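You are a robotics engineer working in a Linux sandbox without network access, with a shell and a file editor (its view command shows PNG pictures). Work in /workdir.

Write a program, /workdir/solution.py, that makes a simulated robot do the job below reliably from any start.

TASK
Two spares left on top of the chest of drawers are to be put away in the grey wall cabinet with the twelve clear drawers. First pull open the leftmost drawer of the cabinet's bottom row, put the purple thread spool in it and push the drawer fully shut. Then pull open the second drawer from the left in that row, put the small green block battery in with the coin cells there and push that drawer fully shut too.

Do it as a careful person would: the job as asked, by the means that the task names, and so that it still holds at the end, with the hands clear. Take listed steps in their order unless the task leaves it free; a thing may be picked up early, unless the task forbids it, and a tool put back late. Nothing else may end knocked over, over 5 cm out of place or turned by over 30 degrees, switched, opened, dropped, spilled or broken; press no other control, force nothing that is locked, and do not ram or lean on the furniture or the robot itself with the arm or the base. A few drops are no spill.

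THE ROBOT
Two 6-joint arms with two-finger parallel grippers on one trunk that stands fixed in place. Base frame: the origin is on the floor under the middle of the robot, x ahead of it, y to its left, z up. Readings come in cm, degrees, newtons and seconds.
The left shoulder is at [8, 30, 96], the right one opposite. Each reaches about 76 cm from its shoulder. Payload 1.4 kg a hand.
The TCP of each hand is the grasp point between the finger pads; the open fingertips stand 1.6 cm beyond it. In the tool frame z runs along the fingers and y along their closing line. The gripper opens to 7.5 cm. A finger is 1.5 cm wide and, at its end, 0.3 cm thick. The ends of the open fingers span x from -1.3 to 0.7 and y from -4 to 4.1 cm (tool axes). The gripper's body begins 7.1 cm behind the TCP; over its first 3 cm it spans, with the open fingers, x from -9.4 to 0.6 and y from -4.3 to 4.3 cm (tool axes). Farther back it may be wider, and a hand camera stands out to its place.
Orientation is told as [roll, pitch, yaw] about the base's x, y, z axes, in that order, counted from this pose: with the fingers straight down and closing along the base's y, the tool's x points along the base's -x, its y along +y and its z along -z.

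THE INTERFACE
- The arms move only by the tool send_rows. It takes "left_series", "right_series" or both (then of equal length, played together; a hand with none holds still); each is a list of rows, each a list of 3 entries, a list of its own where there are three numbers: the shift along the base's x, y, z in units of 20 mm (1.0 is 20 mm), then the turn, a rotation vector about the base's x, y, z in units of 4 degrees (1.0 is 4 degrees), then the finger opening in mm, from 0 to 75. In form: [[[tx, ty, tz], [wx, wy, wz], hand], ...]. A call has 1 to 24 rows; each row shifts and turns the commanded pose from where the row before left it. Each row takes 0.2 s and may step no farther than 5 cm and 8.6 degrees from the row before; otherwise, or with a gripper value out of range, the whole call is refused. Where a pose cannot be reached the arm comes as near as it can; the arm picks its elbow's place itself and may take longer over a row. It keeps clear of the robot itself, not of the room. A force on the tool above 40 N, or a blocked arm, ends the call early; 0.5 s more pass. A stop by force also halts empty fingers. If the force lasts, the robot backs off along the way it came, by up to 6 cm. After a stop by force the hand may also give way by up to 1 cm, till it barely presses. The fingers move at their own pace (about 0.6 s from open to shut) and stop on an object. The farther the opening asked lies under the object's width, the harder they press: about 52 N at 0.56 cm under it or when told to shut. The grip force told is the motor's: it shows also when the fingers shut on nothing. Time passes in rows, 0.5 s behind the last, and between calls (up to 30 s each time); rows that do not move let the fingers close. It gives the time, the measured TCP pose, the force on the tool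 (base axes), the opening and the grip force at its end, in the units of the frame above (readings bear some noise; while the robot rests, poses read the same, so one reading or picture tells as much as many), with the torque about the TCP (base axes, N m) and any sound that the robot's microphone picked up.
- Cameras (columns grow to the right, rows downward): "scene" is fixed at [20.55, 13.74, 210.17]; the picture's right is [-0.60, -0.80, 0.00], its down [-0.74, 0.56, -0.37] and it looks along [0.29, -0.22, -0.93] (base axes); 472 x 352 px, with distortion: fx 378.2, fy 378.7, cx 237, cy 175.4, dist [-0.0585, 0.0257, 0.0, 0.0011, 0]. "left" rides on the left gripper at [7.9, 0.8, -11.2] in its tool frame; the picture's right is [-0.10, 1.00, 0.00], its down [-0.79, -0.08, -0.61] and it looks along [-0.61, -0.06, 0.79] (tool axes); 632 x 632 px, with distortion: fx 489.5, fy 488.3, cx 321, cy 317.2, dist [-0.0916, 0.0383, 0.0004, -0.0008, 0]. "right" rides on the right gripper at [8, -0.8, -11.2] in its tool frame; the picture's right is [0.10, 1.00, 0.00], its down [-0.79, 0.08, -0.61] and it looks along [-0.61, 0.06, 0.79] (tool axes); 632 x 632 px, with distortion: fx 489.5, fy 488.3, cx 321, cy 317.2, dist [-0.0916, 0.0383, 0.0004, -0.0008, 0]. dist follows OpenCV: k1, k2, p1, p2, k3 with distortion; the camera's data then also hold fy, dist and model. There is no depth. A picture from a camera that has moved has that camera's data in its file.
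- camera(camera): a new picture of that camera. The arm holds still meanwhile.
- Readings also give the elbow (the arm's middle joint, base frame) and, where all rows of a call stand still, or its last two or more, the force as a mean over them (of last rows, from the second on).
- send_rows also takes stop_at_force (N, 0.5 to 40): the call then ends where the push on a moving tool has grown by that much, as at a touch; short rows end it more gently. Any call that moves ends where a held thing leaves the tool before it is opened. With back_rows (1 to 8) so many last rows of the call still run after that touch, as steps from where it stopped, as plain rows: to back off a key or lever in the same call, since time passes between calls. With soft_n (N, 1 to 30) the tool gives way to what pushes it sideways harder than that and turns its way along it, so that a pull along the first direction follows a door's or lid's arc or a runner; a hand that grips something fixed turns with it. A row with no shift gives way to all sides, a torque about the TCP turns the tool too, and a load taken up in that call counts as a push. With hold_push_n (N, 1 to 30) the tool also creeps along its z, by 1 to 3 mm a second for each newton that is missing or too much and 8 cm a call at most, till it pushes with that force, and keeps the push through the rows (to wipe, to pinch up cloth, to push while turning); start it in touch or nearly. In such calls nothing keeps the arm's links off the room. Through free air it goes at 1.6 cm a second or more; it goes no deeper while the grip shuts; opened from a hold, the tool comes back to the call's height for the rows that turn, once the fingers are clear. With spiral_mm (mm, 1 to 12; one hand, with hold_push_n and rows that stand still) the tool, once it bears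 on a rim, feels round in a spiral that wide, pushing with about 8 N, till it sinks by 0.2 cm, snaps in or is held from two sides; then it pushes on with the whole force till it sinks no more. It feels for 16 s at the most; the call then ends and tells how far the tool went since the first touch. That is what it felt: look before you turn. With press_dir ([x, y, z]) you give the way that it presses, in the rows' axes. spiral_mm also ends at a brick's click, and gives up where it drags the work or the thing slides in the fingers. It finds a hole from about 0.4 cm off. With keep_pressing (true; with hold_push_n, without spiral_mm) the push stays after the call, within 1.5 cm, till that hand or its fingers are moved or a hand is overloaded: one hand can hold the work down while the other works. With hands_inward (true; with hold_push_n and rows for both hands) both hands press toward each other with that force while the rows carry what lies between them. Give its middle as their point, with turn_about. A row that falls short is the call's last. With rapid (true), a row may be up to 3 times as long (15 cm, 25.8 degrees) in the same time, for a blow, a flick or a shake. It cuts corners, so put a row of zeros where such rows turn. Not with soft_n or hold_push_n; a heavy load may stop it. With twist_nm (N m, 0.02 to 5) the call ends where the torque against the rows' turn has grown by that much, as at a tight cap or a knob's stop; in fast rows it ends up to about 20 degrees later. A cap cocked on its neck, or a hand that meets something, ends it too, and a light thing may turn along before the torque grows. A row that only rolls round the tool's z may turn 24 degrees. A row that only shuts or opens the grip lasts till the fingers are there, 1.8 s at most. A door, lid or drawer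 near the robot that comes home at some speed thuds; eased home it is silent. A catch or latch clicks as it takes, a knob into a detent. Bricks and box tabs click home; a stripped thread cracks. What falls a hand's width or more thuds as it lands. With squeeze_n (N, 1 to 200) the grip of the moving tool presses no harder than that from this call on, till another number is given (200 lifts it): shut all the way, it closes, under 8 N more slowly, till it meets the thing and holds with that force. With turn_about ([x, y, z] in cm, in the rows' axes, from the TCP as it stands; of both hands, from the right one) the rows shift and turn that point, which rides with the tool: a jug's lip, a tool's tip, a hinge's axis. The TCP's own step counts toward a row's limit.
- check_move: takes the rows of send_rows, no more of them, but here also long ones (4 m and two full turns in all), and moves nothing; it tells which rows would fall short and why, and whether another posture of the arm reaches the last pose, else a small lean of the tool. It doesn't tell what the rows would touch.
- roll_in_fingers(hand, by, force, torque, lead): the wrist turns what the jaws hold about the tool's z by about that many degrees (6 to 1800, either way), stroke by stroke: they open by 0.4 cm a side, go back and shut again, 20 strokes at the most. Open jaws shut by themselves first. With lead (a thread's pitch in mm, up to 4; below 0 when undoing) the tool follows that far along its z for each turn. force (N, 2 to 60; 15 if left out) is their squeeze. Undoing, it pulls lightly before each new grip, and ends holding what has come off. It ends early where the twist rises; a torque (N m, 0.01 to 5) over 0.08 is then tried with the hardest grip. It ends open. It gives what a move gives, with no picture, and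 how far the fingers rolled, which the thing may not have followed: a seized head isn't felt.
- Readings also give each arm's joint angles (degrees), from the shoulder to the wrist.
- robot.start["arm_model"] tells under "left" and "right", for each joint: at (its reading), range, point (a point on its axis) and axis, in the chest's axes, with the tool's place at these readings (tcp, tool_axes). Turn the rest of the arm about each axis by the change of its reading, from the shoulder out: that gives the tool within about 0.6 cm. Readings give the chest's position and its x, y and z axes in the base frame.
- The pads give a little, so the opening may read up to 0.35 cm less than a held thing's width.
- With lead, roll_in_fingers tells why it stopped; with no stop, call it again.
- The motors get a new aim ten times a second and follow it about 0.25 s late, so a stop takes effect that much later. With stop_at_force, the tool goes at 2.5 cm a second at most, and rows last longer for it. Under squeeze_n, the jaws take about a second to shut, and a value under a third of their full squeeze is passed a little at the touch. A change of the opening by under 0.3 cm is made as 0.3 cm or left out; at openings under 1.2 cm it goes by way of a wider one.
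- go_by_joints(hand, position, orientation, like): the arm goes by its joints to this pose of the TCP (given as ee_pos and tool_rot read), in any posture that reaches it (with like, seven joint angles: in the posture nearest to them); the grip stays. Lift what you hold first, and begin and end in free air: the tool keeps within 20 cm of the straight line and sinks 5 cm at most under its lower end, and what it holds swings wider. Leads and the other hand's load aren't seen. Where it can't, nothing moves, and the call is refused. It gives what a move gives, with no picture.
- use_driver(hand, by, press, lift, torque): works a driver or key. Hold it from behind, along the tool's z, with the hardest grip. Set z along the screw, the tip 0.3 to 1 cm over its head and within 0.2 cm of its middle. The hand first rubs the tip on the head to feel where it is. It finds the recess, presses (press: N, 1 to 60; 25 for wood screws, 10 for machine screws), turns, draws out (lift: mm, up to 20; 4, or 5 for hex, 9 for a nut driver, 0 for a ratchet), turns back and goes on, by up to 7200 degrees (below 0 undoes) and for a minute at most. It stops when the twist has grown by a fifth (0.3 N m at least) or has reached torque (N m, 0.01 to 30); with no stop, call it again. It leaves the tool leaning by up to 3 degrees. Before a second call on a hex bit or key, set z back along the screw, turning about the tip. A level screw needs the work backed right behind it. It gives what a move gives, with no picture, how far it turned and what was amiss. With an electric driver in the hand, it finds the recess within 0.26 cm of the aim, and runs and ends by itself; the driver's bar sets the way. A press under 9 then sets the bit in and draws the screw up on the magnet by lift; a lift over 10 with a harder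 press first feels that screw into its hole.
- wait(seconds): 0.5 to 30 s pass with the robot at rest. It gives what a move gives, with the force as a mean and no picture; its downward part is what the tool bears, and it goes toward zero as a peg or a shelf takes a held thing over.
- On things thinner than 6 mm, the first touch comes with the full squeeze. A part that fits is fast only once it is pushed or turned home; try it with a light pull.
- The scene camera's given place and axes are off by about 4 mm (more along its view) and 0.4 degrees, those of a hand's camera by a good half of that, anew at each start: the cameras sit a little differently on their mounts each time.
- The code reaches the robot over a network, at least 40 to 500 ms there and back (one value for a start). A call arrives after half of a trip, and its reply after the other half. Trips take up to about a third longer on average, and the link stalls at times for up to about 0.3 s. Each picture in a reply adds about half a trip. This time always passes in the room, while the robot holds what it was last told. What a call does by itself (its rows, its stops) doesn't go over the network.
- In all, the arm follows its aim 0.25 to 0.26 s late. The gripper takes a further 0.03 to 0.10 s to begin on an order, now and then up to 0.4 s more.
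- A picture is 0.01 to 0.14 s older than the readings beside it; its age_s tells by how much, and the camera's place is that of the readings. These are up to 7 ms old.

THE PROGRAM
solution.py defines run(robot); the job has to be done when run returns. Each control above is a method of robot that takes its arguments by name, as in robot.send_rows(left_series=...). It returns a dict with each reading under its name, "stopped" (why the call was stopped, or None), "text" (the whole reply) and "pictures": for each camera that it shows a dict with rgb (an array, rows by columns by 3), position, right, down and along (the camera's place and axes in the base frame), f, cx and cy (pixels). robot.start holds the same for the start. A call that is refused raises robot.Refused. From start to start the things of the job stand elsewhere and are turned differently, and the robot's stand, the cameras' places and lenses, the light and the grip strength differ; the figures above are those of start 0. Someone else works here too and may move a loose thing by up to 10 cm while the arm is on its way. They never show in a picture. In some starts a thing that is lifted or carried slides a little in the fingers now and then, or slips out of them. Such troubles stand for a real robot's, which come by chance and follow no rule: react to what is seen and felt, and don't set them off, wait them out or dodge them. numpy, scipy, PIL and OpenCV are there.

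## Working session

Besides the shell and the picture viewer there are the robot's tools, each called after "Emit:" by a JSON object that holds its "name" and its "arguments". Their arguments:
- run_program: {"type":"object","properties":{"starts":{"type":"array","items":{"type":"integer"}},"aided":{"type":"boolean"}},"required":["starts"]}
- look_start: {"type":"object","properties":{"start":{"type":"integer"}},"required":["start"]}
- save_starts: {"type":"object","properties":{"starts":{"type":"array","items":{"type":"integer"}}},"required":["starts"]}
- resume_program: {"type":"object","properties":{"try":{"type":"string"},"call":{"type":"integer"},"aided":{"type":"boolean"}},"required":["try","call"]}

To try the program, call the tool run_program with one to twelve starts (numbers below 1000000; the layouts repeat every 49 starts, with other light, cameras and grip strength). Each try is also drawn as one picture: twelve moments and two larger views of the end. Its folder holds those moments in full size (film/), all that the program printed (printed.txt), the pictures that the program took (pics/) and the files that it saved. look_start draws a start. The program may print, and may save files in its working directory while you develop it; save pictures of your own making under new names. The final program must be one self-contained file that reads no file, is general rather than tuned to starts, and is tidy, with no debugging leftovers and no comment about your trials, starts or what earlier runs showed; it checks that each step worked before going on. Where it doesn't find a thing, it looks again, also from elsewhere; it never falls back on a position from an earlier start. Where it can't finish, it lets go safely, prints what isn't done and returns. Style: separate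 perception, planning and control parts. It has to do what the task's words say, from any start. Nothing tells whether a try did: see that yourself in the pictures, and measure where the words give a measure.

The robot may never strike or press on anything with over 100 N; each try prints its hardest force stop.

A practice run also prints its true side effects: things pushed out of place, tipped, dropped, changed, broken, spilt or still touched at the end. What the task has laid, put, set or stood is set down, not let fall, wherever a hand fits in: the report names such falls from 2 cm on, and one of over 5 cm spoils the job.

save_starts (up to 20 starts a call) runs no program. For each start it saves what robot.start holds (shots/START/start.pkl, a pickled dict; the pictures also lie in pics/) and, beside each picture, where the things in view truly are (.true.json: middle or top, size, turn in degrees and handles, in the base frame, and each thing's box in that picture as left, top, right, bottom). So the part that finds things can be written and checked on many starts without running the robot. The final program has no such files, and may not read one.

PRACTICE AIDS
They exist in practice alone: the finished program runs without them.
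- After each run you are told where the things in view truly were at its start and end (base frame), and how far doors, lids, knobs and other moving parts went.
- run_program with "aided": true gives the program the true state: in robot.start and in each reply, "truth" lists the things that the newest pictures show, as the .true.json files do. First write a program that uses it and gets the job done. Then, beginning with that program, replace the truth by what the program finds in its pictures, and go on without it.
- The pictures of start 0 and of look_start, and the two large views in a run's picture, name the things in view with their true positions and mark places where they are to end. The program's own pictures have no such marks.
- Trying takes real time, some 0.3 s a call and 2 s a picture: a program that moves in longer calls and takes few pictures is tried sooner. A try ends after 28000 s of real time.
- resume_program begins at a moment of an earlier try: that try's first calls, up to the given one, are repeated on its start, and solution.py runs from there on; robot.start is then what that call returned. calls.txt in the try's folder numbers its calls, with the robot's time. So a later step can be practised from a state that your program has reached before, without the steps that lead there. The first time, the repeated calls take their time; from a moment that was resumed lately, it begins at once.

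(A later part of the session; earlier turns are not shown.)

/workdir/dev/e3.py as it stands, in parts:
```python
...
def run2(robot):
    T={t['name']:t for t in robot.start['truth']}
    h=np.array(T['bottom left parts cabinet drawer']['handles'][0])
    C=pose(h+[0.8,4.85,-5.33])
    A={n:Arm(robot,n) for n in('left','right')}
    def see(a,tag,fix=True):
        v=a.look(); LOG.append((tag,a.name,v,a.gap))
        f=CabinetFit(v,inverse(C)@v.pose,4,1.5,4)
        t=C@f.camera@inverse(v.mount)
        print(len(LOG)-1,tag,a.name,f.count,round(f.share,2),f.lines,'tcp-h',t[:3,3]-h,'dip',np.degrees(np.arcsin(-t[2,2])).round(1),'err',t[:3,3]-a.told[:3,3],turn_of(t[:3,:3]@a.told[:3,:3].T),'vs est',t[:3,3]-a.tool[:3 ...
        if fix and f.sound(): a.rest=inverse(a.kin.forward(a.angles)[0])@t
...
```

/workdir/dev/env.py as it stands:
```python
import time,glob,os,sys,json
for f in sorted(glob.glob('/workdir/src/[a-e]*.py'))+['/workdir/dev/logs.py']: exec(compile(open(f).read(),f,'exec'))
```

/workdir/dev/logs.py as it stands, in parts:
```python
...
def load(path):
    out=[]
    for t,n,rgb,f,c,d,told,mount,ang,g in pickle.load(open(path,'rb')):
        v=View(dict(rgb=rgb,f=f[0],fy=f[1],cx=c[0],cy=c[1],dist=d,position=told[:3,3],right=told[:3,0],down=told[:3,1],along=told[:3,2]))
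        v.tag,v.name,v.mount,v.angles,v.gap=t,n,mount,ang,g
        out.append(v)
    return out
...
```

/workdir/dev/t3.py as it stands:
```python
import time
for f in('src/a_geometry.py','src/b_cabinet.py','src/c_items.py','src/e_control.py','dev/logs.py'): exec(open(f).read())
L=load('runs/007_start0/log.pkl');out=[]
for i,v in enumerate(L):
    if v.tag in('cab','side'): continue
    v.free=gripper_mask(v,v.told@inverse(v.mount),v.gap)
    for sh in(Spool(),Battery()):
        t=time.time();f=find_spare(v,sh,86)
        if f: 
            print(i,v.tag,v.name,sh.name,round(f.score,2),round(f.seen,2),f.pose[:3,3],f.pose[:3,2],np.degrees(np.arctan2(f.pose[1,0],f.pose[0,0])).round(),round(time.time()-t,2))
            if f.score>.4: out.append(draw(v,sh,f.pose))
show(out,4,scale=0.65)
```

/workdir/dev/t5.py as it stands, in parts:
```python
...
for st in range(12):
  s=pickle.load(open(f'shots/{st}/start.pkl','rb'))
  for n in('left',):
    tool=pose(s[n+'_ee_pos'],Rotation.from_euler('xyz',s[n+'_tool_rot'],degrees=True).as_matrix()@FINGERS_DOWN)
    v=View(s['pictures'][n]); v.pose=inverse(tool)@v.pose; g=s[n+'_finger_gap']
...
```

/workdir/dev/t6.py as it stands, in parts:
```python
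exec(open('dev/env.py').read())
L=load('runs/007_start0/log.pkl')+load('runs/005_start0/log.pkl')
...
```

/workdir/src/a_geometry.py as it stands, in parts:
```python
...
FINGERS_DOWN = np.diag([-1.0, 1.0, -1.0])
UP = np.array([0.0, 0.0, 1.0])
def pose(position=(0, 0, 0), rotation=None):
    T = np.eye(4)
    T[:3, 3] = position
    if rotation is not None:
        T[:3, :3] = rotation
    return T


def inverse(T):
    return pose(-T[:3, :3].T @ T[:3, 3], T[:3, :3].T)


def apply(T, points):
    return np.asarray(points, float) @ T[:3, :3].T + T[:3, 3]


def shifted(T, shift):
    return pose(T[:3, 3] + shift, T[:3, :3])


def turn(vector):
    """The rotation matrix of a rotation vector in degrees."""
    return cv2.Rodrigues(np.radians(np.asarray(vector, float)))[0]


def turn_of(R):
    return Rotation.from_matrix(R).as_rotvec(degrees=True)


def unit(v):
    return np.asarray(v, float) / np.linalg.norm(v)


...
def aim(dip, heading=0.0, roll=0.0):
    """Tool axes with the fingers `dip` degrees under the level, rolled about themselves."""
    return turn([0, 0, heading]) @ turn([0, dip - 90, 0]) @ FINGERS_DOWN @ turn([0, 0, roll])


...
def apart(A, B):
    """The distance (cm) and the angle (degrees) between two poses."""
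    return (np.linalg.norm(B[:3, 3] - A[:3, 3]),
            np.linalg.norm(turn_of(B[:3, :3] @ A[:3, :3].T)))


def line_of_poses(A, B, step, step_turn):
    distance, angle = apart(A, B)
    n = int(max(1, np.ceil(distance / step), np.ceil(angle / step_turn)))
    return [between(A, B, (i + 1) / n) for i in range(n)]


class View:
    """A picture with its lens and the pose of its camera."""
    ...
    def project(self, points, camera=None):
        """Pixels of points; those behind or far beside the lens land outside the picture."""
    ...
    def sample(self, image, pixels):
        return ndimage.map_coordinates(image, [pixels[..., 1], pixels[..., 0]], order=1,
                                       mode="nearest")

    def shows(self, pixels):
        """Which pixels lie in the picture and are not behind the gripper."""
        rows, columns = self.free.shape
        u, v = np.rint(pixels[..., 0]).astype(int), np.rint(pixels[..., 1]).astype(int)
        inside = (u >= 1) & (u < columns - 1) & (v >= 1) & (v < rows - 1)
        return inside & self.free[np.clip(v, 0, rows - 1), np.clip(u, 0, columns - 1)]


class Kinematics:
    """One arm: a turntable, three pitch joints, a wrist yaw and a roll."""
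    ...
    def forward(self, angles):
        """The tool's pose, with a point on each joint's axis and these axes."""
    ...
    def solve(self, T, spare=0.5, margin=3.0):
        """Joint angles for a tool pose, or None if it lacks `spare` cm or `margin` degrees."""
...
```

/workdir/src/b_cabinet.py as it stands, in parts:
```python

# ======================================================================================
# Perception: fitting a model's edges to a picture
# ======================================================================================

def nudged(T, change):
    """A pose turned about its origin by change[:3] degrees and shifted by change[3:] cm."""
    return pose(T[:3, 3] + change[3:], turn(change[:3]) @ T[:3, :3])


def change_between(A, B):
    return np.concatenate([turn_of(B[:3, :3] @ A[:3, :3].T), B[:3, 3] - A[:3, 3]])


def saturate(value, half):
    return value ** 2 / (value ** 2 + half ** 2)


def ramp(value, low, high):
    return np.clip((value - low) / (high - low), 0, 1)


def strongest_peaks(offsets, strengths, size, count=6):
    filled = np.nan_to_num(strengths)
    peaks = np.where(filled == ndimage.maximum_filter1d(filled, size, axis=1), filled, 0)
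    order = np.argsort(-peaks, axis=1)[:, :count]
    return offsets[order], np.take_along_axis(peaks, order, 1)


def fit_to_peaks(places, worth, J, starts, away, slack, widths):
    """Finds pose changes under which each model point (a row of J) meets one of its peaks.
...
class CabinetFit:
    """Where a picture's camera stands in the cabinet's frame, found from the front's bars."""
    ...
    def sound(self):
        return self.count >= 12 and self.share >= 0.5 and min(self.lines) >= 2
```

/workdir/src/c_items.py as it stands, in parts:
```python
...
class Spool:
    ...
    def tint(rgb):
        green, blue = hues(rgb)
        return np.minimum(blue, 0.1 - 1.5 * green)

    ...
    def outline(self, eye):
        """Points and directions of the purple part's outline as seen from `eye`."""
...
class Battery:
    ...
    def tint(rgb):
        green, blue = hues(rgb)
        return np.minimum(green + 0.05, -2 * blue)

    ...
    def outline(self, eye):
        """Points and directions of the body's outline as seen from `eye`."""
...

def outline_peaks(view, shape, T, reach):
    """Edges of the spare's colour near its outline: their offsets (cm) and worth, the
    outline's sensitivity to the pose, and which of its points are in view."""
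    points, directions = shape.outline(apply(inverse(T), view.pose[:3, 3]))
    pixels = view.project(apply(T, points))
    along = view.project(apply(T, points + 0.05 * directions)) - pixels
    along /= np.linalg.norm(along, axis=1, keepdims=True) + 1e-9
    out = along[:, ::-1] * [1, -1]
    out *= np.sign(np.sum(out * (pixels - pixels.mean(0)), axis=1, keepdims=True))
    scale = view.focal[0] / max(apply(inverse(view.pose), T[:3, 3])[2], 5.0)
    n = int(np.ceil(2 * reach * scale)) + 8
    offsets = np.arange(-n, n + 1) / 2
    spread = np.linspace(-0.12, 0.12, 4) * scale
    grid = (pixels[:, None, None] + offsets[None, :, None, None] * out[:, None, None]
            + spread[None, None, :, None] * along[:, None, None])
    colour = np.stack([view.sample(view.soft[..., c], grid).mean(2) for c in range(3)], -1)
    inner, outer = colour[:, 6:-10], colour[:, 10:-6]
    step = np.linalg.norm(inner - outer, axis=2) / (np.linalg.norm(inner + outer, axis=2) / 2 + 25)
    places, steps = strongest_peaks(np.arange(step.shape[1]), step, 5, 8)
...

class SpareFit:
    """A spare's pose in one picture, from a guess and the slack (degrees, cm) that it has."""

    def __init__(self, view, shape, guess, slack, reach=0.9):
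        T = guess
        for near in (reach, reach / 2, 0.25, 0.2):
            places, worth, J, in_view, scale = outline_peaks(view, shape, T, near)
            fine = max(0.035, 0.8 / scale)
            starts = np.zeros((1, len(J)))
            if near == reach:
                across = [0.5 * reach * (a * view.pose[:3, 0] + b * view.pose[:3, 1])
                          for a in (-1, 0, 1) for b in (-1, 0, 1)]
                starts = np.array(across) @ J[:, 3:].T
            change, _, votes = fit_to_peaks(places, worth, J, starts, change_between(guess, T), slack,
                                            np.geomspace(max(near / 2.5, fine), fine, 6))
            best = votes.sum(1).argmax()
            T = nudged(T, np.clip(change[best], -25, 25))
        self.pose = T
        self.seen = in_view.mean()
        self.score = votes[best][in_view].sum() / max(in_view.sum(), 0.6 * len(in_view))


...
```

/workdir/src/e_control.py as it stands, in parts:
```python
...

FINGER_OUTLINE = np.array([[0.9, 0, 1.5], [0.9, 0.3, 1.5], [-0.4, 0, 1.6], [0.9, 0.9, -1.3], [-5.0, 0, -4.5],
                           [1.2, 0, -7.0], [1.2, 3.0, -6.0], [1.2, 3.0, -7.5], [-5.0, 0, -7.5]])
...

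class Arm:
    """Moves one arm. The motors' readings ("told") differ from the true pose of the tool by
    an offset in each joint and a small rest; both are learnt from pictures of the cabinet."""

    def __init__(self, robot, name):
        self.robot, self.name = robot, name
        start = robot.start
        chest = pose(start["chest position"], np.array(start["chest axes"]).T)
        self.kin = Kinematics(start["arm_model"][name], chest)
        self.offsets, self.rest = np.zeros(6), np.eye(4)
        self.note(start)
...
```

View /workdir/dev/z.png

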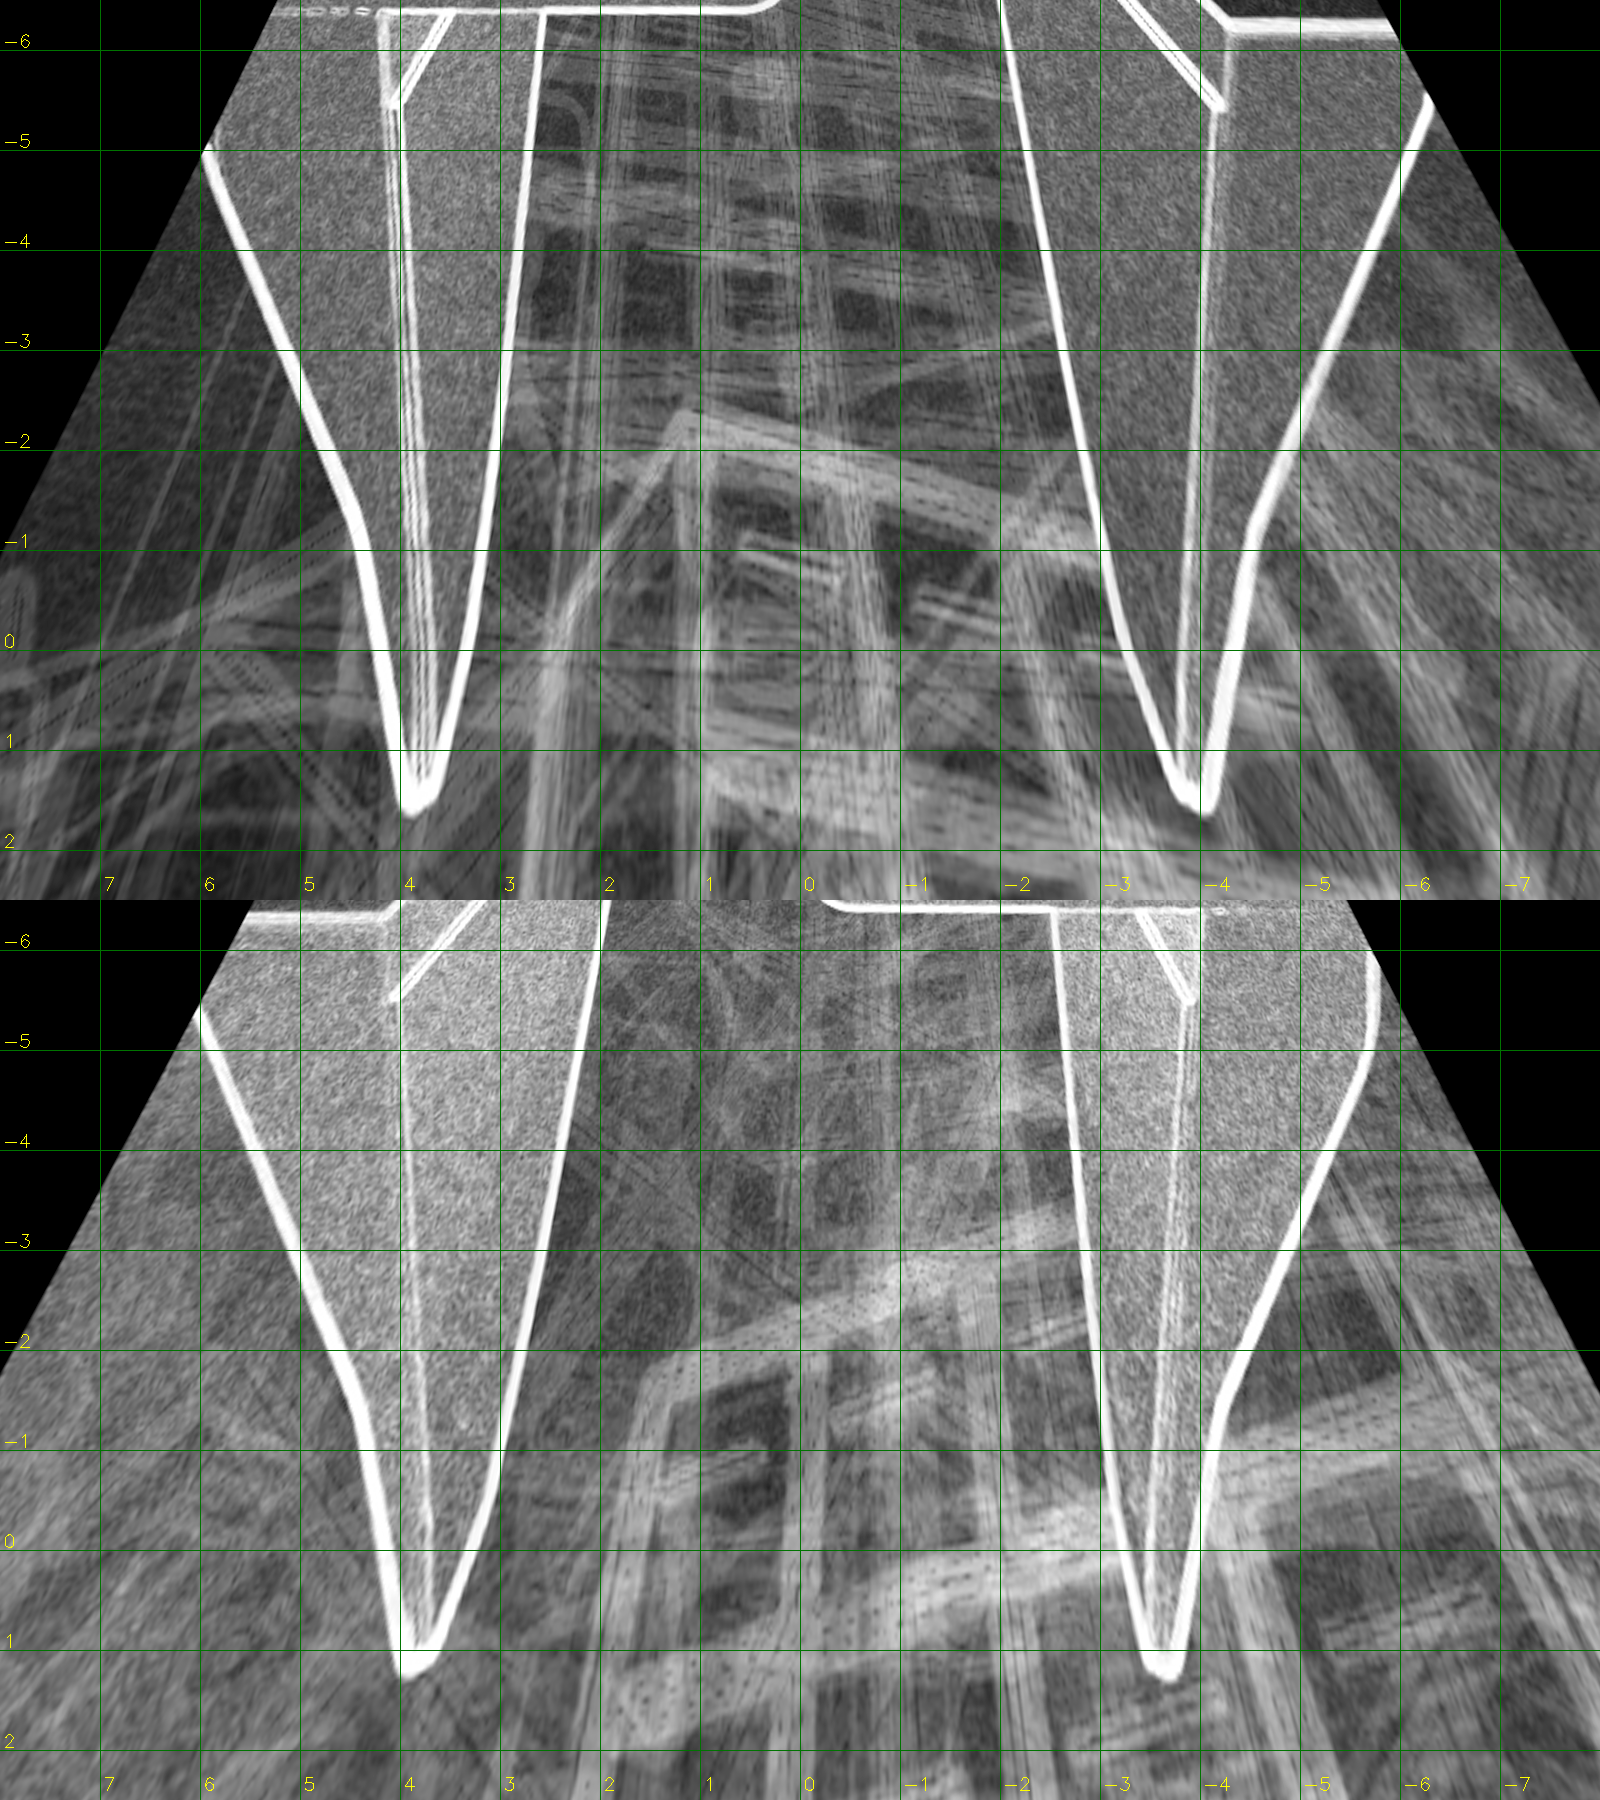

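```bash
cd /workdir && python - <<'E'
s=open('src/b_cabinet.py').read()
i=s.index("\n\n# ======================================================================================\n# Perception: the cabinet")
new='''

class Edges:
    """Colour profiles across the outline of a model that has the pose T.

    offsets: how far out the samples lie (cm); step: the change of colour at each; inner and
    outer: the colours on its two sides; J: how the outline moves out with the pose."""

    def __init__(self, view, points, directions, T, reach):
        pixels = view.project(apply(T, points))
        along = view.project(apply(T, points + 0.05 * directions)) - pixels
        along /= np.linalg.norm(along, axis=1, keepdims=True) + 1e-9
        out = along[:, ::-1] * [1, -1]
        out *= np.where(np.sum(out * (pixels - pixels.mean(0)), axis=1, keepdims=True) < 0, -1, 1)
        self.scale = view.focal[0] / max(apply(inverse(view.pose), T[:3, 3])[2], 5.0)
        n = int(np.ceil(2 * reach * self.scale)) + 8
        steps = np.arange(-n, n + 1) / 2
        line = pixels[:, None] + steps[None, :, None] * out[:, None]
        grid = line[:, :, None] + np.linspace(-0.12, 0.12, 4)[:, None] * self.scale * along[:, None, None]
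        colour = np.stack([view.sample(view.soft[..., c], grid).mean(2) for c in range(3)], -1)
        before, after = colour[:, 6:-10], colour[:, 10:-6]
        self.step = np.linalg.norm(before - after, axis=2) / (np.linalg.norm(before + after, axis=2) / 2 + 25)
        smooth = ndimage.uniform_filter1d(colour, 5, axis=1)
        self.inner, self.outer = smooth[:, 2:-14], smooth[:, 14:-2]
        self.offsets, self.shown = steps[8:-8] / self.scale, view.shows(line[:, 8:-8])
        self.in_view = view.shows(pixels) & view.shows(pixels - 4 * out)
        moves = [view.project(apply(nudged(T, 0.01 * e), points)) - pixels for e in np.eye(6)]
        self.J = np.sum(np.array(moves) * out, axis=2).T / (0.01 * self.scale)


# ======================================================================================
# Perception: the robot's own fingers, which tell how a hand's camera sits on its mount
# Points are in the tool's frame, with y counted outward from the finger's inner face.
# ======================================================================================

FINGER_EDGES = np.array([[[0.8, 0.2, 1.3], [0.8, 0.62, -1.4], [0.8, 1.85, -4.4]],
                         [[-0.3, 0.0, 1.55], [-1.3, 0.0, 0.7], [-4.0, 0.0, -3.0]]])
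FINGER_HULL = np.array([[0.9, 0, 1.5], [0.9, 0.3, 1.5], [-0.4, 0, 1.6], [0.9, 0.9, -1.3], [-5.0, 0, -4.5],
                        [1.2, 0, -7.0], [1.2, 3.0, -6.0], [1.2, 3.0, -7.5], [-5.0, 0, -7.5]])
RAIL_HULL = np.array([[0.7, -9, -6.1], [0.7, 9, -6.1], [0.7, 9, -11], [0.7, -9, -11]])


def gripper_mask(view, tool, gap):
    """Which pixels of a hand's picture the gripper leaves free."""
    hidden = np.zeros(view.free.shape, np.uint8)
    finger = FINGER_HULL + [0, gap / 2, 0]
    for part in (finger, finger * [1, -1, 1], RAIL_HULL):
        pixels = view.project(apply(tool, part)).astype(np.float32)
        cv2.fillConvexPoly(hidden, np.rint(cv2.convexHull(pixels)).astype(np.int32), 1)
    return cv2.dilate(hidden, np.ones((9, 9), np.uint8)) == 0


def finger_outline(gap):
    points, directions = [], []
    for side in ([1, 1, 1], [1, -1, 1]):
        for edge in (FINGER_EDGES + [0, gap / 2, 0]) * side:
            for a, b in zip(edge, edge[1:]):
                points += [a + share * (b - a) for share in np.linspace(0.12, 0.88, 8)]
                directions += [unit(b - a)] * 8
    return np.array(points), np.array(directions)


def mount_error(views):
    """Where the tool truly is in its supposed frame, from one hand's pictures; None if unclear."""
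    T, slack = np.eye(4), [0.25] * 3 + [0.25] * 3
    for reach in (0.8, 0.3, 0.15):
        edges = [Edges(view, *finger_outline(view.gap), view.tool @ T, reach) for view in views]
        size = min(len(each.offsets) for each in edges)
        trim = lambda values: values[..., (values.shape[-1] - size) // 2:][..., :size]
        strength = np.mean([saturate(trim(each.step), 0.07) for each in edges], axis=0)
        places, worth = strongest_peaks(trim(edges[0].offsets), strength, 7)
        J = edges[0].J @ np.kron(np.eye(2), views[0].tool[:3, :3])
        starts = np.array([[0, y, z] for y in (-1, 0, 1) for z in (-1, 0, 1)]) * reach / 2.5 @ J[:, 3:].T
        change, _, votes = fit_to_peaks(places, worth, J, starts, change_between(np.eye(4), T), slack,
                                        np.geomspace(reach / 4, 0.025, 8))
        best = votes.sum(1).argmax()
        T = nudged(T, change[best])
    return T if np.mean(votes[best] > 0.2) > 0.5 else None
'''
open('src/b_cabinet.py','w').write(s[:i].rstrip('\n')+'\n'+new+s[i:])
s=open('src/e_control.py').read()
a=s.index("FINGER_OUTLINE =");b=s.index("class Arm:")
open('src/e_control.py','w').write(s[:a]+s[b:])
E
cat > dev/t7.py <<'E'
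exec(open('dev/env.py').read())
V=[]
for st in range(40):
  s=pickle.load(open(f'shots/{st}/start.pkl','rb'))
  for n in('left','right'):
    tool=pose(s[n+'_ee_pos'],Rotation.from_euler('xyz',s[n+'_tool_rot'],degrees=True).as_matrix()@FINGERS_DOWN)
    v=View(s['pictures'][n]); v.pose=inverse(tool)@v.pose; v.tool=np.eye(4); v.gap=7.5; v.n=n;V.append(v)
for it in range(5):
    Ts=[mount_error([v]) for v in V]
    ok=[(v,T) for v,T in zip(V,Ts) if T is not None]
    ch=np.array([change_between(np.eye(4),T) for v,T in ok]); print(len(ok),'mean',ch.mean(0),'sd',ch.std(0))
    for n in('left','right'): print(n,np.mean([c for c,(v,T) in zip(ch,ok) if v.n==n],0))
    # joint adjustment
    E0=FINGER_EDGES.copy(); free=[(0,0,1),(0,1,1),(0,1,2),(0,2,1),(1,0,0),(1,0,1),(1,1,0),(1,1,1),(1,1,2),(1,2,0),(1,2,1)]
    N=np.eye(len(free))/0.3**2;g=np.zeros(len(free));rs=[]
    for v,T in ok:
        P,D=finger_outline(7.5);e=Edges(v,P,D,T,0.15)
        k=e.step.argmax(1);r=e.offsets[k];w=(e.step.max(1)>0.08)/(1+(r/0.04)**2)/0.03**2/4
        px=v.project(apply(T,P));al=v.project(apply(T,P+.05*D))-px;al/=np.linalg.norm(al,axis=1,keepdims=True);out=al[:,::-1]*[1,-1];out*=np.sign(np.sum(out*(px-px.mean(0)),1,keepdims=True))
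        M=[]
        for f in free:
            FINGER_EDGES=E0.copy();FINGER_EDGES[f]+=.01
            M.append(np.sum((v.project(apply(T,finger_outline(7.5)[0]))-px)*out,1)/e.scale/.01)
        FINGER_EDGES=E0;M=np.array(M).T;J=e.J
        Pr=np.eye(6)/0.22**2;A=J.T@(w[:,None]*J)+Pr;B=J.T@(w[:,None]*M);b=J.T@(w*r)-Pr@change_between(np.eye(4),T)
        N+=M.T@(w[:,None]*M)-B.T@np.linalg.solve(A,B);g+=M.T@(w*r)-B.T@np.linalg.solve(A,b);rs.append(np.where(e.step.max(1)>.08,r,np.nan))
    d=np.linalg.solve(N,g);FINGER_EDGES=E0.copy()
    for f,x in zip(free,d):FINGER_EDGES[f]+=x
    print(FINGER_EDGES.reshape(2,-1),np.nanmedian(np.abs(rs)))
print(np.nanmedian(rs,0).reshape(-1,8)*100)
E
python dev/t7.py
```

```text
80 mean [ 0.06 -0.37 -0.04  0.01  0.01  0.04] sd [0.16 0.13 0.08 0.22 0.15 0.23]
left [ 0.16 -0.43 -0.05  0.   -0.02  0.06]
right [-0.03 -0.31 -0.02  0.02  0.03  0.01]
[[ 0.8   0.17  1.3   0.8   0.64 -1.35  0.8   1.91 -4.4 ]
 [ 0.03 -0.08  1.55 -1.27 -0.1   0.17 -4.05  0.06 -3.  ]] 0.013874290638416314
80 mean [ 0.05 -0.06 -0.02  0.01  0.01 -0.03] sd [0.13 0.13 0.07 0.22 0.15 0.23]
left [ 0.01 -0.08 -0.02  0.   -0.   -0.  ]
right [ 0.1  -0.04 -0.03  0.02  0.02 -0.05]
[[ 0.8   0.16  1.3   0.8   0.64 -1.37  0.8   1.9  -4.4 ]
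 [ 0.15 -0.1   1.55 -1.3  -0.12  0.05 -4.07  0.07 -3.  ]] 0.0
80 mean [ 0.06 -0.01 -0.02  0.01  0.01 -0.  ] sd [0.13 0.13 0.07 0.22 0.15 0.23]
left [-0.   -0.03  0.01  0.01 -0.    0.02]
right [ 0.12  0.01 -0.05  0.02  0.02 -0.03]
[[ 0.8   0.16  1.3   0.8   0.64 -1.38  0.8   1.9  -4.4 ]
 [ 0.2  -0.1   1.55 -1.29 -0.12  0.04 -4.08  0.08 -3.  ]] 0.0
80 mean [ 0.06 -0.01 -0.02  0.02  0.01  0.  ] sd [0.13 0.13 0.08 0.22 0.15 0.23]
left [-0.   -0.03  0.01  0.01 -0.    0.03]
right [ 0.11  0.01 -0.06  0.02  0.01 -0.02]
[[ 0.8   0.16  1.3   0.8   0.64 -1.37  0.8   1.9  -4.4 ]
 [ 0.23 -0.11  1.55 -1.28 -0.12  0.05 -4.07  0.07 -3.  ]] 0.0
80 mean [ 0.06 -0.01 -0.02  0.02  0.01  0.  ] sd [0.13 0.13 0.07 0.22 0.15 0.23]
left [-0.   -0.03  0.01  0.01 -0.    0.03]
right [ 0.12  0.02 -0.06  0.02  0.01 -0.02]
[[ 0.8   0.16  1.3   0.8   0.64 -1.37  0.8   1.9  -4.4 ]
 [ 0.25 -0.11  1.55 -1.27 -0.12  0.07 -4.06  0.07 -3.  ]] 0.0
[[ 0.    0.    0.    0.    0.    0.    0.    0.  ]
 [ 0.    0.    0.    0.    0.    0.    0.    0.  ]
 [ 4.04  0.   -1.4  -1.38  0.    0.    0.    1.39]
 [ 0.    0.    0.    0.    0.    0.    0.    0.  ]
 [ 0.    0.    0.    0.    0.    0.    0.    0.  ]
 [ 0.    0.    0.    0.    0.    0.    0.    0.  ]
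 [ 2.87  0.   -1.4  -1.4   0.    0.    0.    0.  ]
 [ 0.    0.    0.    0.    0.    0.    0.    0.  ]]
```

```bash
cd /workdir && python - <<'E'
s=open('src/b_cabinet.py').read()
a=s.index("FINGER_EDGES = ");b=s.index("FINGER_HULL =")
s=s[:a]+"""FINGER_EDGES = np.array([[[0.8, 0.16, 1.3], [0.8, 0.64, -1.38], [0.8, 1.9, -4.4]],
                         [[0.2, -0.1, 1.55], [-1.29, -0.12, 0.04], [-4.08, 0.08, -3.0]]])
"""+s[b:]
s+='''

def find_cabinet(view):
    """Searches the wall ahead for the cabinet. Gives the best fit, or None if it isn't sound."""
    guesses = [(x, y, z) for x in (58, 66) for y in range(-8, 27, 6) for z in (107, 113, 119)]
    best = max((CabinetFit(view, inverse(pose(guess)) @ view.pose, 3, 3, 4) for guess in guesses),
               key=lambda fit: fit.score)
    return best if best.sound() and best.count >= 40 else None


class Calibration:
    """The cabinet's pose and the offsets of the arms' joints, refined by each picture of it."""

    JOINTS = {"left": slice(4, 10), "right": slice(10, 16)}
    MODEL_ERROR = np.diag([0.35] * 3 + [0.15] * 3) ** 2

    def __init__(self):
        self.state = np.zeros(16)
        self.spread = np.diag([30.0, 30, 30, 3] + [1, 1, 1.5, 2, 2, 3] * 2) ** 2
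        self.known = False

    @property
    def cabinet(self):
        return pose(self.state[:3], turn([0, 0, self.state[3]]))

    def offsets(self, name):
        return self.state[self.JOINTS[name]]

    def update(self, name, kinematics, view, fit):
        if not self.known:
            self.state[:3], self.known = view.pose[:3, 3] - fit.camera[:3, 3], True
        tool, points, axes = kinematics.forward(view.angles + self.offsets(name))
        camera = tool @ view.mount
        effect = lambda axis, point: np.append(axis, np.radians(np.cross(axis, camera[:3, 3] - point)))
        H = np.zeros((6, 16))
        H[3:, :3], H[:, 3] = -np.eye(3), -effect(UP, self.state[:3])
        H[:, self.JOINTS[name]] = np.column_stack(list(map(effect, axes, points)))
        gain = self.spread @ H.T @ np.linalg.inv(H @ self.spread @ H.T + fit.spread + self.MODEL_ERROR)
        self.state = self.state + gain @ change_between(camera, self.cabinet @ fit.camera)
        self.spread = (np.eye(16) - gain @ H) @ self.spread
'''
open('src/b_cabinet.py','w').write(s)
s=open('src/c_items.py').read()
a=s.index("def outline_peaks");b=s.index("class SpareFit")
s=s[:a]+'''def outline_peaks(view, shape, T, reach):
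    """The edges of the spare's colour near its outline, with their offsets (cm) and worth."""
    edges = Edges(view, *shape.outline(apply(inverse(T), view.pose[:3, 3])), T, reach)
    inside, outside = shape.tint(edges.inner), shape.tint(edges.outer)
    distinct = np.maximum(ramp(inside - outside, 0.03, 0.25), shape.like_surroundings)
    weights = ramp(inside, -0.02, 0.15) * distinct * edges.shown
    index, steps = strongest_peaks(np.arange(len(edges.offsets)), edges.step, 5, 8)
    return edges, edges.offsets[index], saturate(steps, 0.07) * np.take_along_axis(weights, index, 1)


'''+s[b:]
s=s.replace('''            places, worth, J, in_view, scale = outline_peaks(view, shape, T, near)
            fine = max(0.035, 0.8 / scale)
''','''            edges, places, worth = outline_peaks(view, shape, T, near)
            J, in_view, fine = edges.J, edges.in_view, max(0.035, 0.8 / edges.scale)
''')
open('src/c_items.py','w').write(s)
E
cat > src/e_control.py <<'E'


# ======================================================================================
# Control: one arm
# ======================================================================================

class Trouble(Exception):
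    """A step that did not work."""


class Arm:
    """Moves one arm. The motors' readings ("told") differ from the true pose of the tool by
    an offset in each joint and a small rest; both are learnt from pictures of the cabinet."""

    def __init__(self, robot, name, calibration):
        self.robot, self.name, self.calibration = robot, name, calibration
        start = robot.start
        chest = pose(start["chest position"], np.array(start["chest axes"]).T)
        self.kin = Kinematics(start["arm_model"][name], chest)
        self.rest, self.mount_error = np.eye(4), np.eye(4)
        self.note(start)
        self.aim, self.opening = self.angles, 7.5

    def note(self, reply):
        read = lambda key: np.array(reply[self.name + "_" + key], float)
        axes = Rotation.from_euler("xyz", read("tool_rot"), degrees=True).as_matrix() @ FINGERS_DOWN
        self.told = pose(read("ee_pos"), axes)
        self.force, self.gap = read("ft_force"), float(read("finger_gap"))
        exact = self.kin.solve(self.told, 0.3, -5)
        self.angles = read("joint angles")[Kinematics.MOVING] if exact is None else exact

    @property
    def offsets(self):
        return self.calibration.offsets(self.name)

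    @property
    def tool(self):
        """The best estimate of the tool's true pose."""
        return self.kin.forward(self.angles + self.offsets)[0] @ self.rest

    def angles_for(self, tool):
        """The readings at which the tool truly has this pose."""
        angles = self.kin.solve(tool @ inverse(self.rest), 0.02, -3)
        if angles is None:
            raise Trouble(f"a pose is out of the {self.name} arm's reach")
        return angles - self.offsets

    def play(self, aims, hold=0, **options):
        """Leads the motors' aim through joint angles, one a row. Gives the reason of a stop."""
        aims = [np.clip(aim, self.kin.range[:, 0] + 1, self.kin.range[:, 1] - 1) for aim in aims]
        poses = [self.kin.forward(aim)[0] for aim in [self.aim] + aims]
        rows = [[((after[:3, 3] - before[:3, 3]) / 2).tolist(),
                 (turn_of(after[:3, :3] @ before[:3, :3].T) / 4).tolist(), 10 * self.opening]
                for before, after in zip(poses, poses[1:])]
        rows += [[[0, 0, 0], [0, 0, 0], 10 * self.opening]] * hold
        for first in range(0, len(rows), 24):
            reply = self.robot.send_rows(**{self.name + "_series": rows[first:first + 24]}, **options)
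            self.note(reply)
            if reply["stopped"]:
                self.aim = self.angles
                return reply["stopped"]
        self.aim = aims[-1] if aims else self.aim
        return None

    def swing(self, corners, step=3.0, **options):
        """Goes by the joints through the given aims, `step` cm a row, easing in and out."""
        corners = [self.aim] + list(corners)
        fine = np.vstack([np.linspace(a, b, int(2 + np.abs(b - a).max()), endpoint=False)
                          for a, b in zip(corners, corners[1:])] + [corners[-1]])
        poses = [self.kin.forward(q)[0] for q in fine]
        cost = [max(d / step, a / min(7.0, 4 * step)) for d, a in map(apart, poses, poses[1:])]
        along = np.concatenate([[0], np.cumsum(cost)])
        speeds = np.ones(int(np.ceil(along[-1])) + 1 + (along[-1] > 1))
        speeds[[0, -1]] = 0.5
        marks = np.cumsum(speeds) / speeds.sum() * along[-1]
        return self.play(np.column_stack([np.interp(marks, along, joint) for joint in fine.T]), **options)

    def line(self, *tools, step=1.5, **options):
        """Takes the tool on straight lines through poses."""
        path = [T for a, b in zip((self.tool,) + tools, tools) for T in line_of_poses(a, b, 1.0, 4.0)]
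        return self.swing([self.angles_for(T) for T in path], step, **options)

    def settle(self, tool, tolerance=0.12, tries=4):
        """Works off what the soft joints lack of a pose."""
        target = self.angles_for(tool)
        for _ in range(tries):
            distance, angle = apart(self.tool, tool)
            if distance < tolerance and angle < 1.0:
                break
            self.swing([np.clip(self.aim + 0.8 * (target - self.angles), target - 4, target + 4)], 0.6)

    def grip(self, opening, rows=4, **options):
        self.opening = opening
        return self.play([], rows, **options)

    def placed(self, view):
        """Gives a picture of this hand the best estimate of its camera's pose."""
        view.mount = inverse(self.mount_error) @ view.told_mount
        view.tool = self.kin.forward(view.angles + self.offsets)[0] @ self.rest
        view.pose = view.tool @ view.mount
        view.free = gripper_mask(view, view.tool, view.gap)
        return view

    def look(self, picture=None):
        view = View(picture or self.robot.camera(camera=self.name)["pictures"][self.name])
        view.told_mount, view.angles, view.gap = inverse(self.told) @ view.told, self.angles, self.gap
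        return self.placed(view)
E
cat > dev/tail.py <<'E'


# ---- development logging ----
import pickle, time
np.set_printoptions(precision=2, suppress=True, linewidth=220)
LOG = dict(views=[], moves=[], truth=[])
_look, _play, _run = Arm.look, Arm.play, run
def _caller():
    import sys
    f = sys._getframe(2); names = []
    while f and len(names) < 4: names.append(f.f_code.co_name); f = f.f_back
    return '<'.join(names)
def look(self, picture=None):
    v = _look(self, picture); v.tag, v.name = _caller(), self.name
    LOG['views'].append(v); v.move = len(LOG['moves']); return v
def play(self, aims, hold=0, **o):
    before = self.angles; r = _play(self, aims, hold, **o)
    LOG['moves'].append(dict(name=self.name, tag=_caller(), aims=np.array(aims), before=before, angles=self.angles, force=self.force, gap=self.gap, stop=r, tool=self.tool))
    return r
Arm.look, Arm.play = look, play
class Spy:
    def __init__(s, r): s.r = r; s.start = r.start; s.Refused = r.Refused; s.truth = {}; s.n = 0; s.t = 0; s.see(r.start)
    def see(s, reply):
        for t in reply.get('truth') or []: s.truth[t['name']] = t
    def __getattr__(s, k):
        def call(**a):
            reply = getattr(s.r, k)(**a); s.n += 1; s.see(reply); s.t = reply.get('t', s.t); s.text = reply['text']
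            if k == 'camera': LOG['truth'].append((s.n, len(LOG['views']), reply.get('truth')))
            if reply.get('stopped') or 'short' in reply['text'] or 'sound' in reply['text'].lower() or 'heard' in reply['text']:
                print('  !! call', s.n, [l for l in reply['text'].split('\n') if not l.startswith(('left_', 'right_', 'chest', 't:'))])
            return reply
        return call
def run(robot):
    global SPY
    SPY = Spy(robot); LOG['start'] = {k: v for k, v in robot.start.items()}
    t0 = time.process_time()
    try: _run(SPY)
    finally:
        print('calls', SPY.n, 'robot time', SPY.t, 'cpu', round(time.process_time() - t0, 1))
        LOG['views'] = [{k: (cv2.imencode('.png', x)[1] if k == 'rgb' else x) for k, x in v.__dict__.items() if k not in ('soft', 'log_grey', 'free')} for v in LOG['views']]
        pickle.dump(LOG, open('log.pkl', 'wb'))
E
cat > dev/e5.py <<'E'
def run(robot):
    cal=Calibration(); A={n:Arm(robot,n,cal) for n in('left','right')}
    V={n:[a.look(robot.start['pictures'][n])] for n,a in A.items()}
    for n,a in A.items():
        T=a.tool; s=a.kin.side; p=T[:3,3]
        a.line(shifted(T,[0,0,4]),pose(p+[0,0,8.5],aim(78)),pose(p+[-4,0,15],aim(60)),step=2)
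        a.swing([a.angles_for(pose([28,s*24,118],aim(15,-s*22)))])
        V[n].append(a.look())
        e=mount_error(V[n]); print(n,'mount',None if e is None else change_between(np.eye(4),e),V[n][0].told_mount[:3,3],V[n][1].told_mount[:3,3])
        if e is not None: a.mount_error=e
        v=a.placed(V[n][1]); f=find_cabinet(v)
        print(n,f and (f.count,f.share,f.score,f.lines,v.pose[:3,3]-f.camera[:3,3]))
        if f: cal.update(n,a.kin,v,f); print(cal.state)
    print(robot.text)
    h=np.array(robot.truth['bottom left parts cabinet drawer']['handles'][0]); print('true',h+[0.8,4.85,-5.33])
    for n,a in A.items():
        s=a.kin.side; y=cal.state[1]-6+s*12
        a.swing([a.angles_for(pose([36,y,114],aim(22,-s*22)))])
        v=a.look(); f=CabinetFit(v,inverse(cal.cabinet)@v.pose,3,1.5,3); print(n,f.count,f.share,change_between(v.pose,cal.cabinet@f.camera))
        if f.sound(): cal.update(n,a.kin,v,f); print(cal.state)
        a.swing([a.angles_for(pose([30,y,103],aim(70,-s*14)))]); a.look()
        a.swing([a.angles_for(pose([34,y,108],aim(40,-s*14)))]); a.look()
        if n=='left':
            q=a.aim.copy(); rng=np.random.default_rng(0)
            for i in range(12):
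                a.swing([q+rng.uniform(-3,3,6)*[1,1,1,1.5,1.5,1.5]],0.7)
        a.swing([a.angles_for(pose([26,s*32,112],aim(40,0)))])
E
cat >> dev/logs.py <<'E'
def load2(path):
    L=pickle.load(open(path if path.endswith('pkl') else glob.glob(f'/workdir/runs/{path}*')[0]+'/log.pkl','rb'));out=[]
    for d in L['views']:
        t=d['told'];v=View(dict(rgb=cv2.imdecode(d['rgb'],1),f=d['focal'][0],fy=d['focal'][1],cx=d['centre'][0],cy=d['centre'][1],dist=d['dist'],position=t[:3,3],right=t[:3,0],down=t[:3,1],along=t[:3,2]))
        v.__dict__.update({k:x for k,x in d.items() if k!='rgb'}); v.free=gripper_mask(v,v.tool,v.gap); out.append(v)
    L['views']=out;return L
E
cat src/a_geometry.py src/b_cabinet.py src/c_items.py src/e_control.py dev/e5.py dev/tail.py > solution.py; python -c "import solution"; python dev/t3.py 2>&1 | tail -12; df -h /workdir | tail -1
```

```text
1 survey right thread spool 0.82 1.0 [47.76 16.92 87.97] [-0.02 -0.01  1.  ] 1.0 0.07
1 survey right block battery 0.85 1.0 [38.27 -6.17 88.23] [-0.02  0.02  1.  ] 68.0 0.73
3 survey left thread spool 0.74 1.0 [47.72 17.46 88.22] [-0.01  0.01  1.  ] 0.0 0.07
3 survey left block battery 0.79 1.0 [39.19 -6.15 88.14] [-0.   -0.01  1.  ] 73.0 0.87
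4 far left thread spool 0.84 1.0 [47.64 16.88 88.38] [-0.03  0.01  1.  ] 1.0 0.08
4 far left block battery 0.55 0.4 [ 52.77 -18.01  86.79] [-0.51  0.86 -0.  ] -149.0 0.37
5 near left thread spool 0.8 1.0 [48.09 16.31 88.06] [0.01 0.03 1.  ] -0.0 0.09
6 at left thread spool 0.76 1.0 [48.03 16.24 88.16] [-0.01  0.03  1.  ] -1.0 0.09
8 far right block battery 0.86 1.0 [38.24 -5.69 88.76] [-0.01  0.01  1.  ] 71.0 0.89
9 near right block battery 0.66 1.0 [38.49 -5.68 88.55] [0. 0. 1.] 77.0 1.45
10 at right block battery 0.67 1.0 [39.01 -6.03 88.12] [0. 0. 1.] 85.0 0.92
/dev/vda        252G  1.7G   80G   3% /
```

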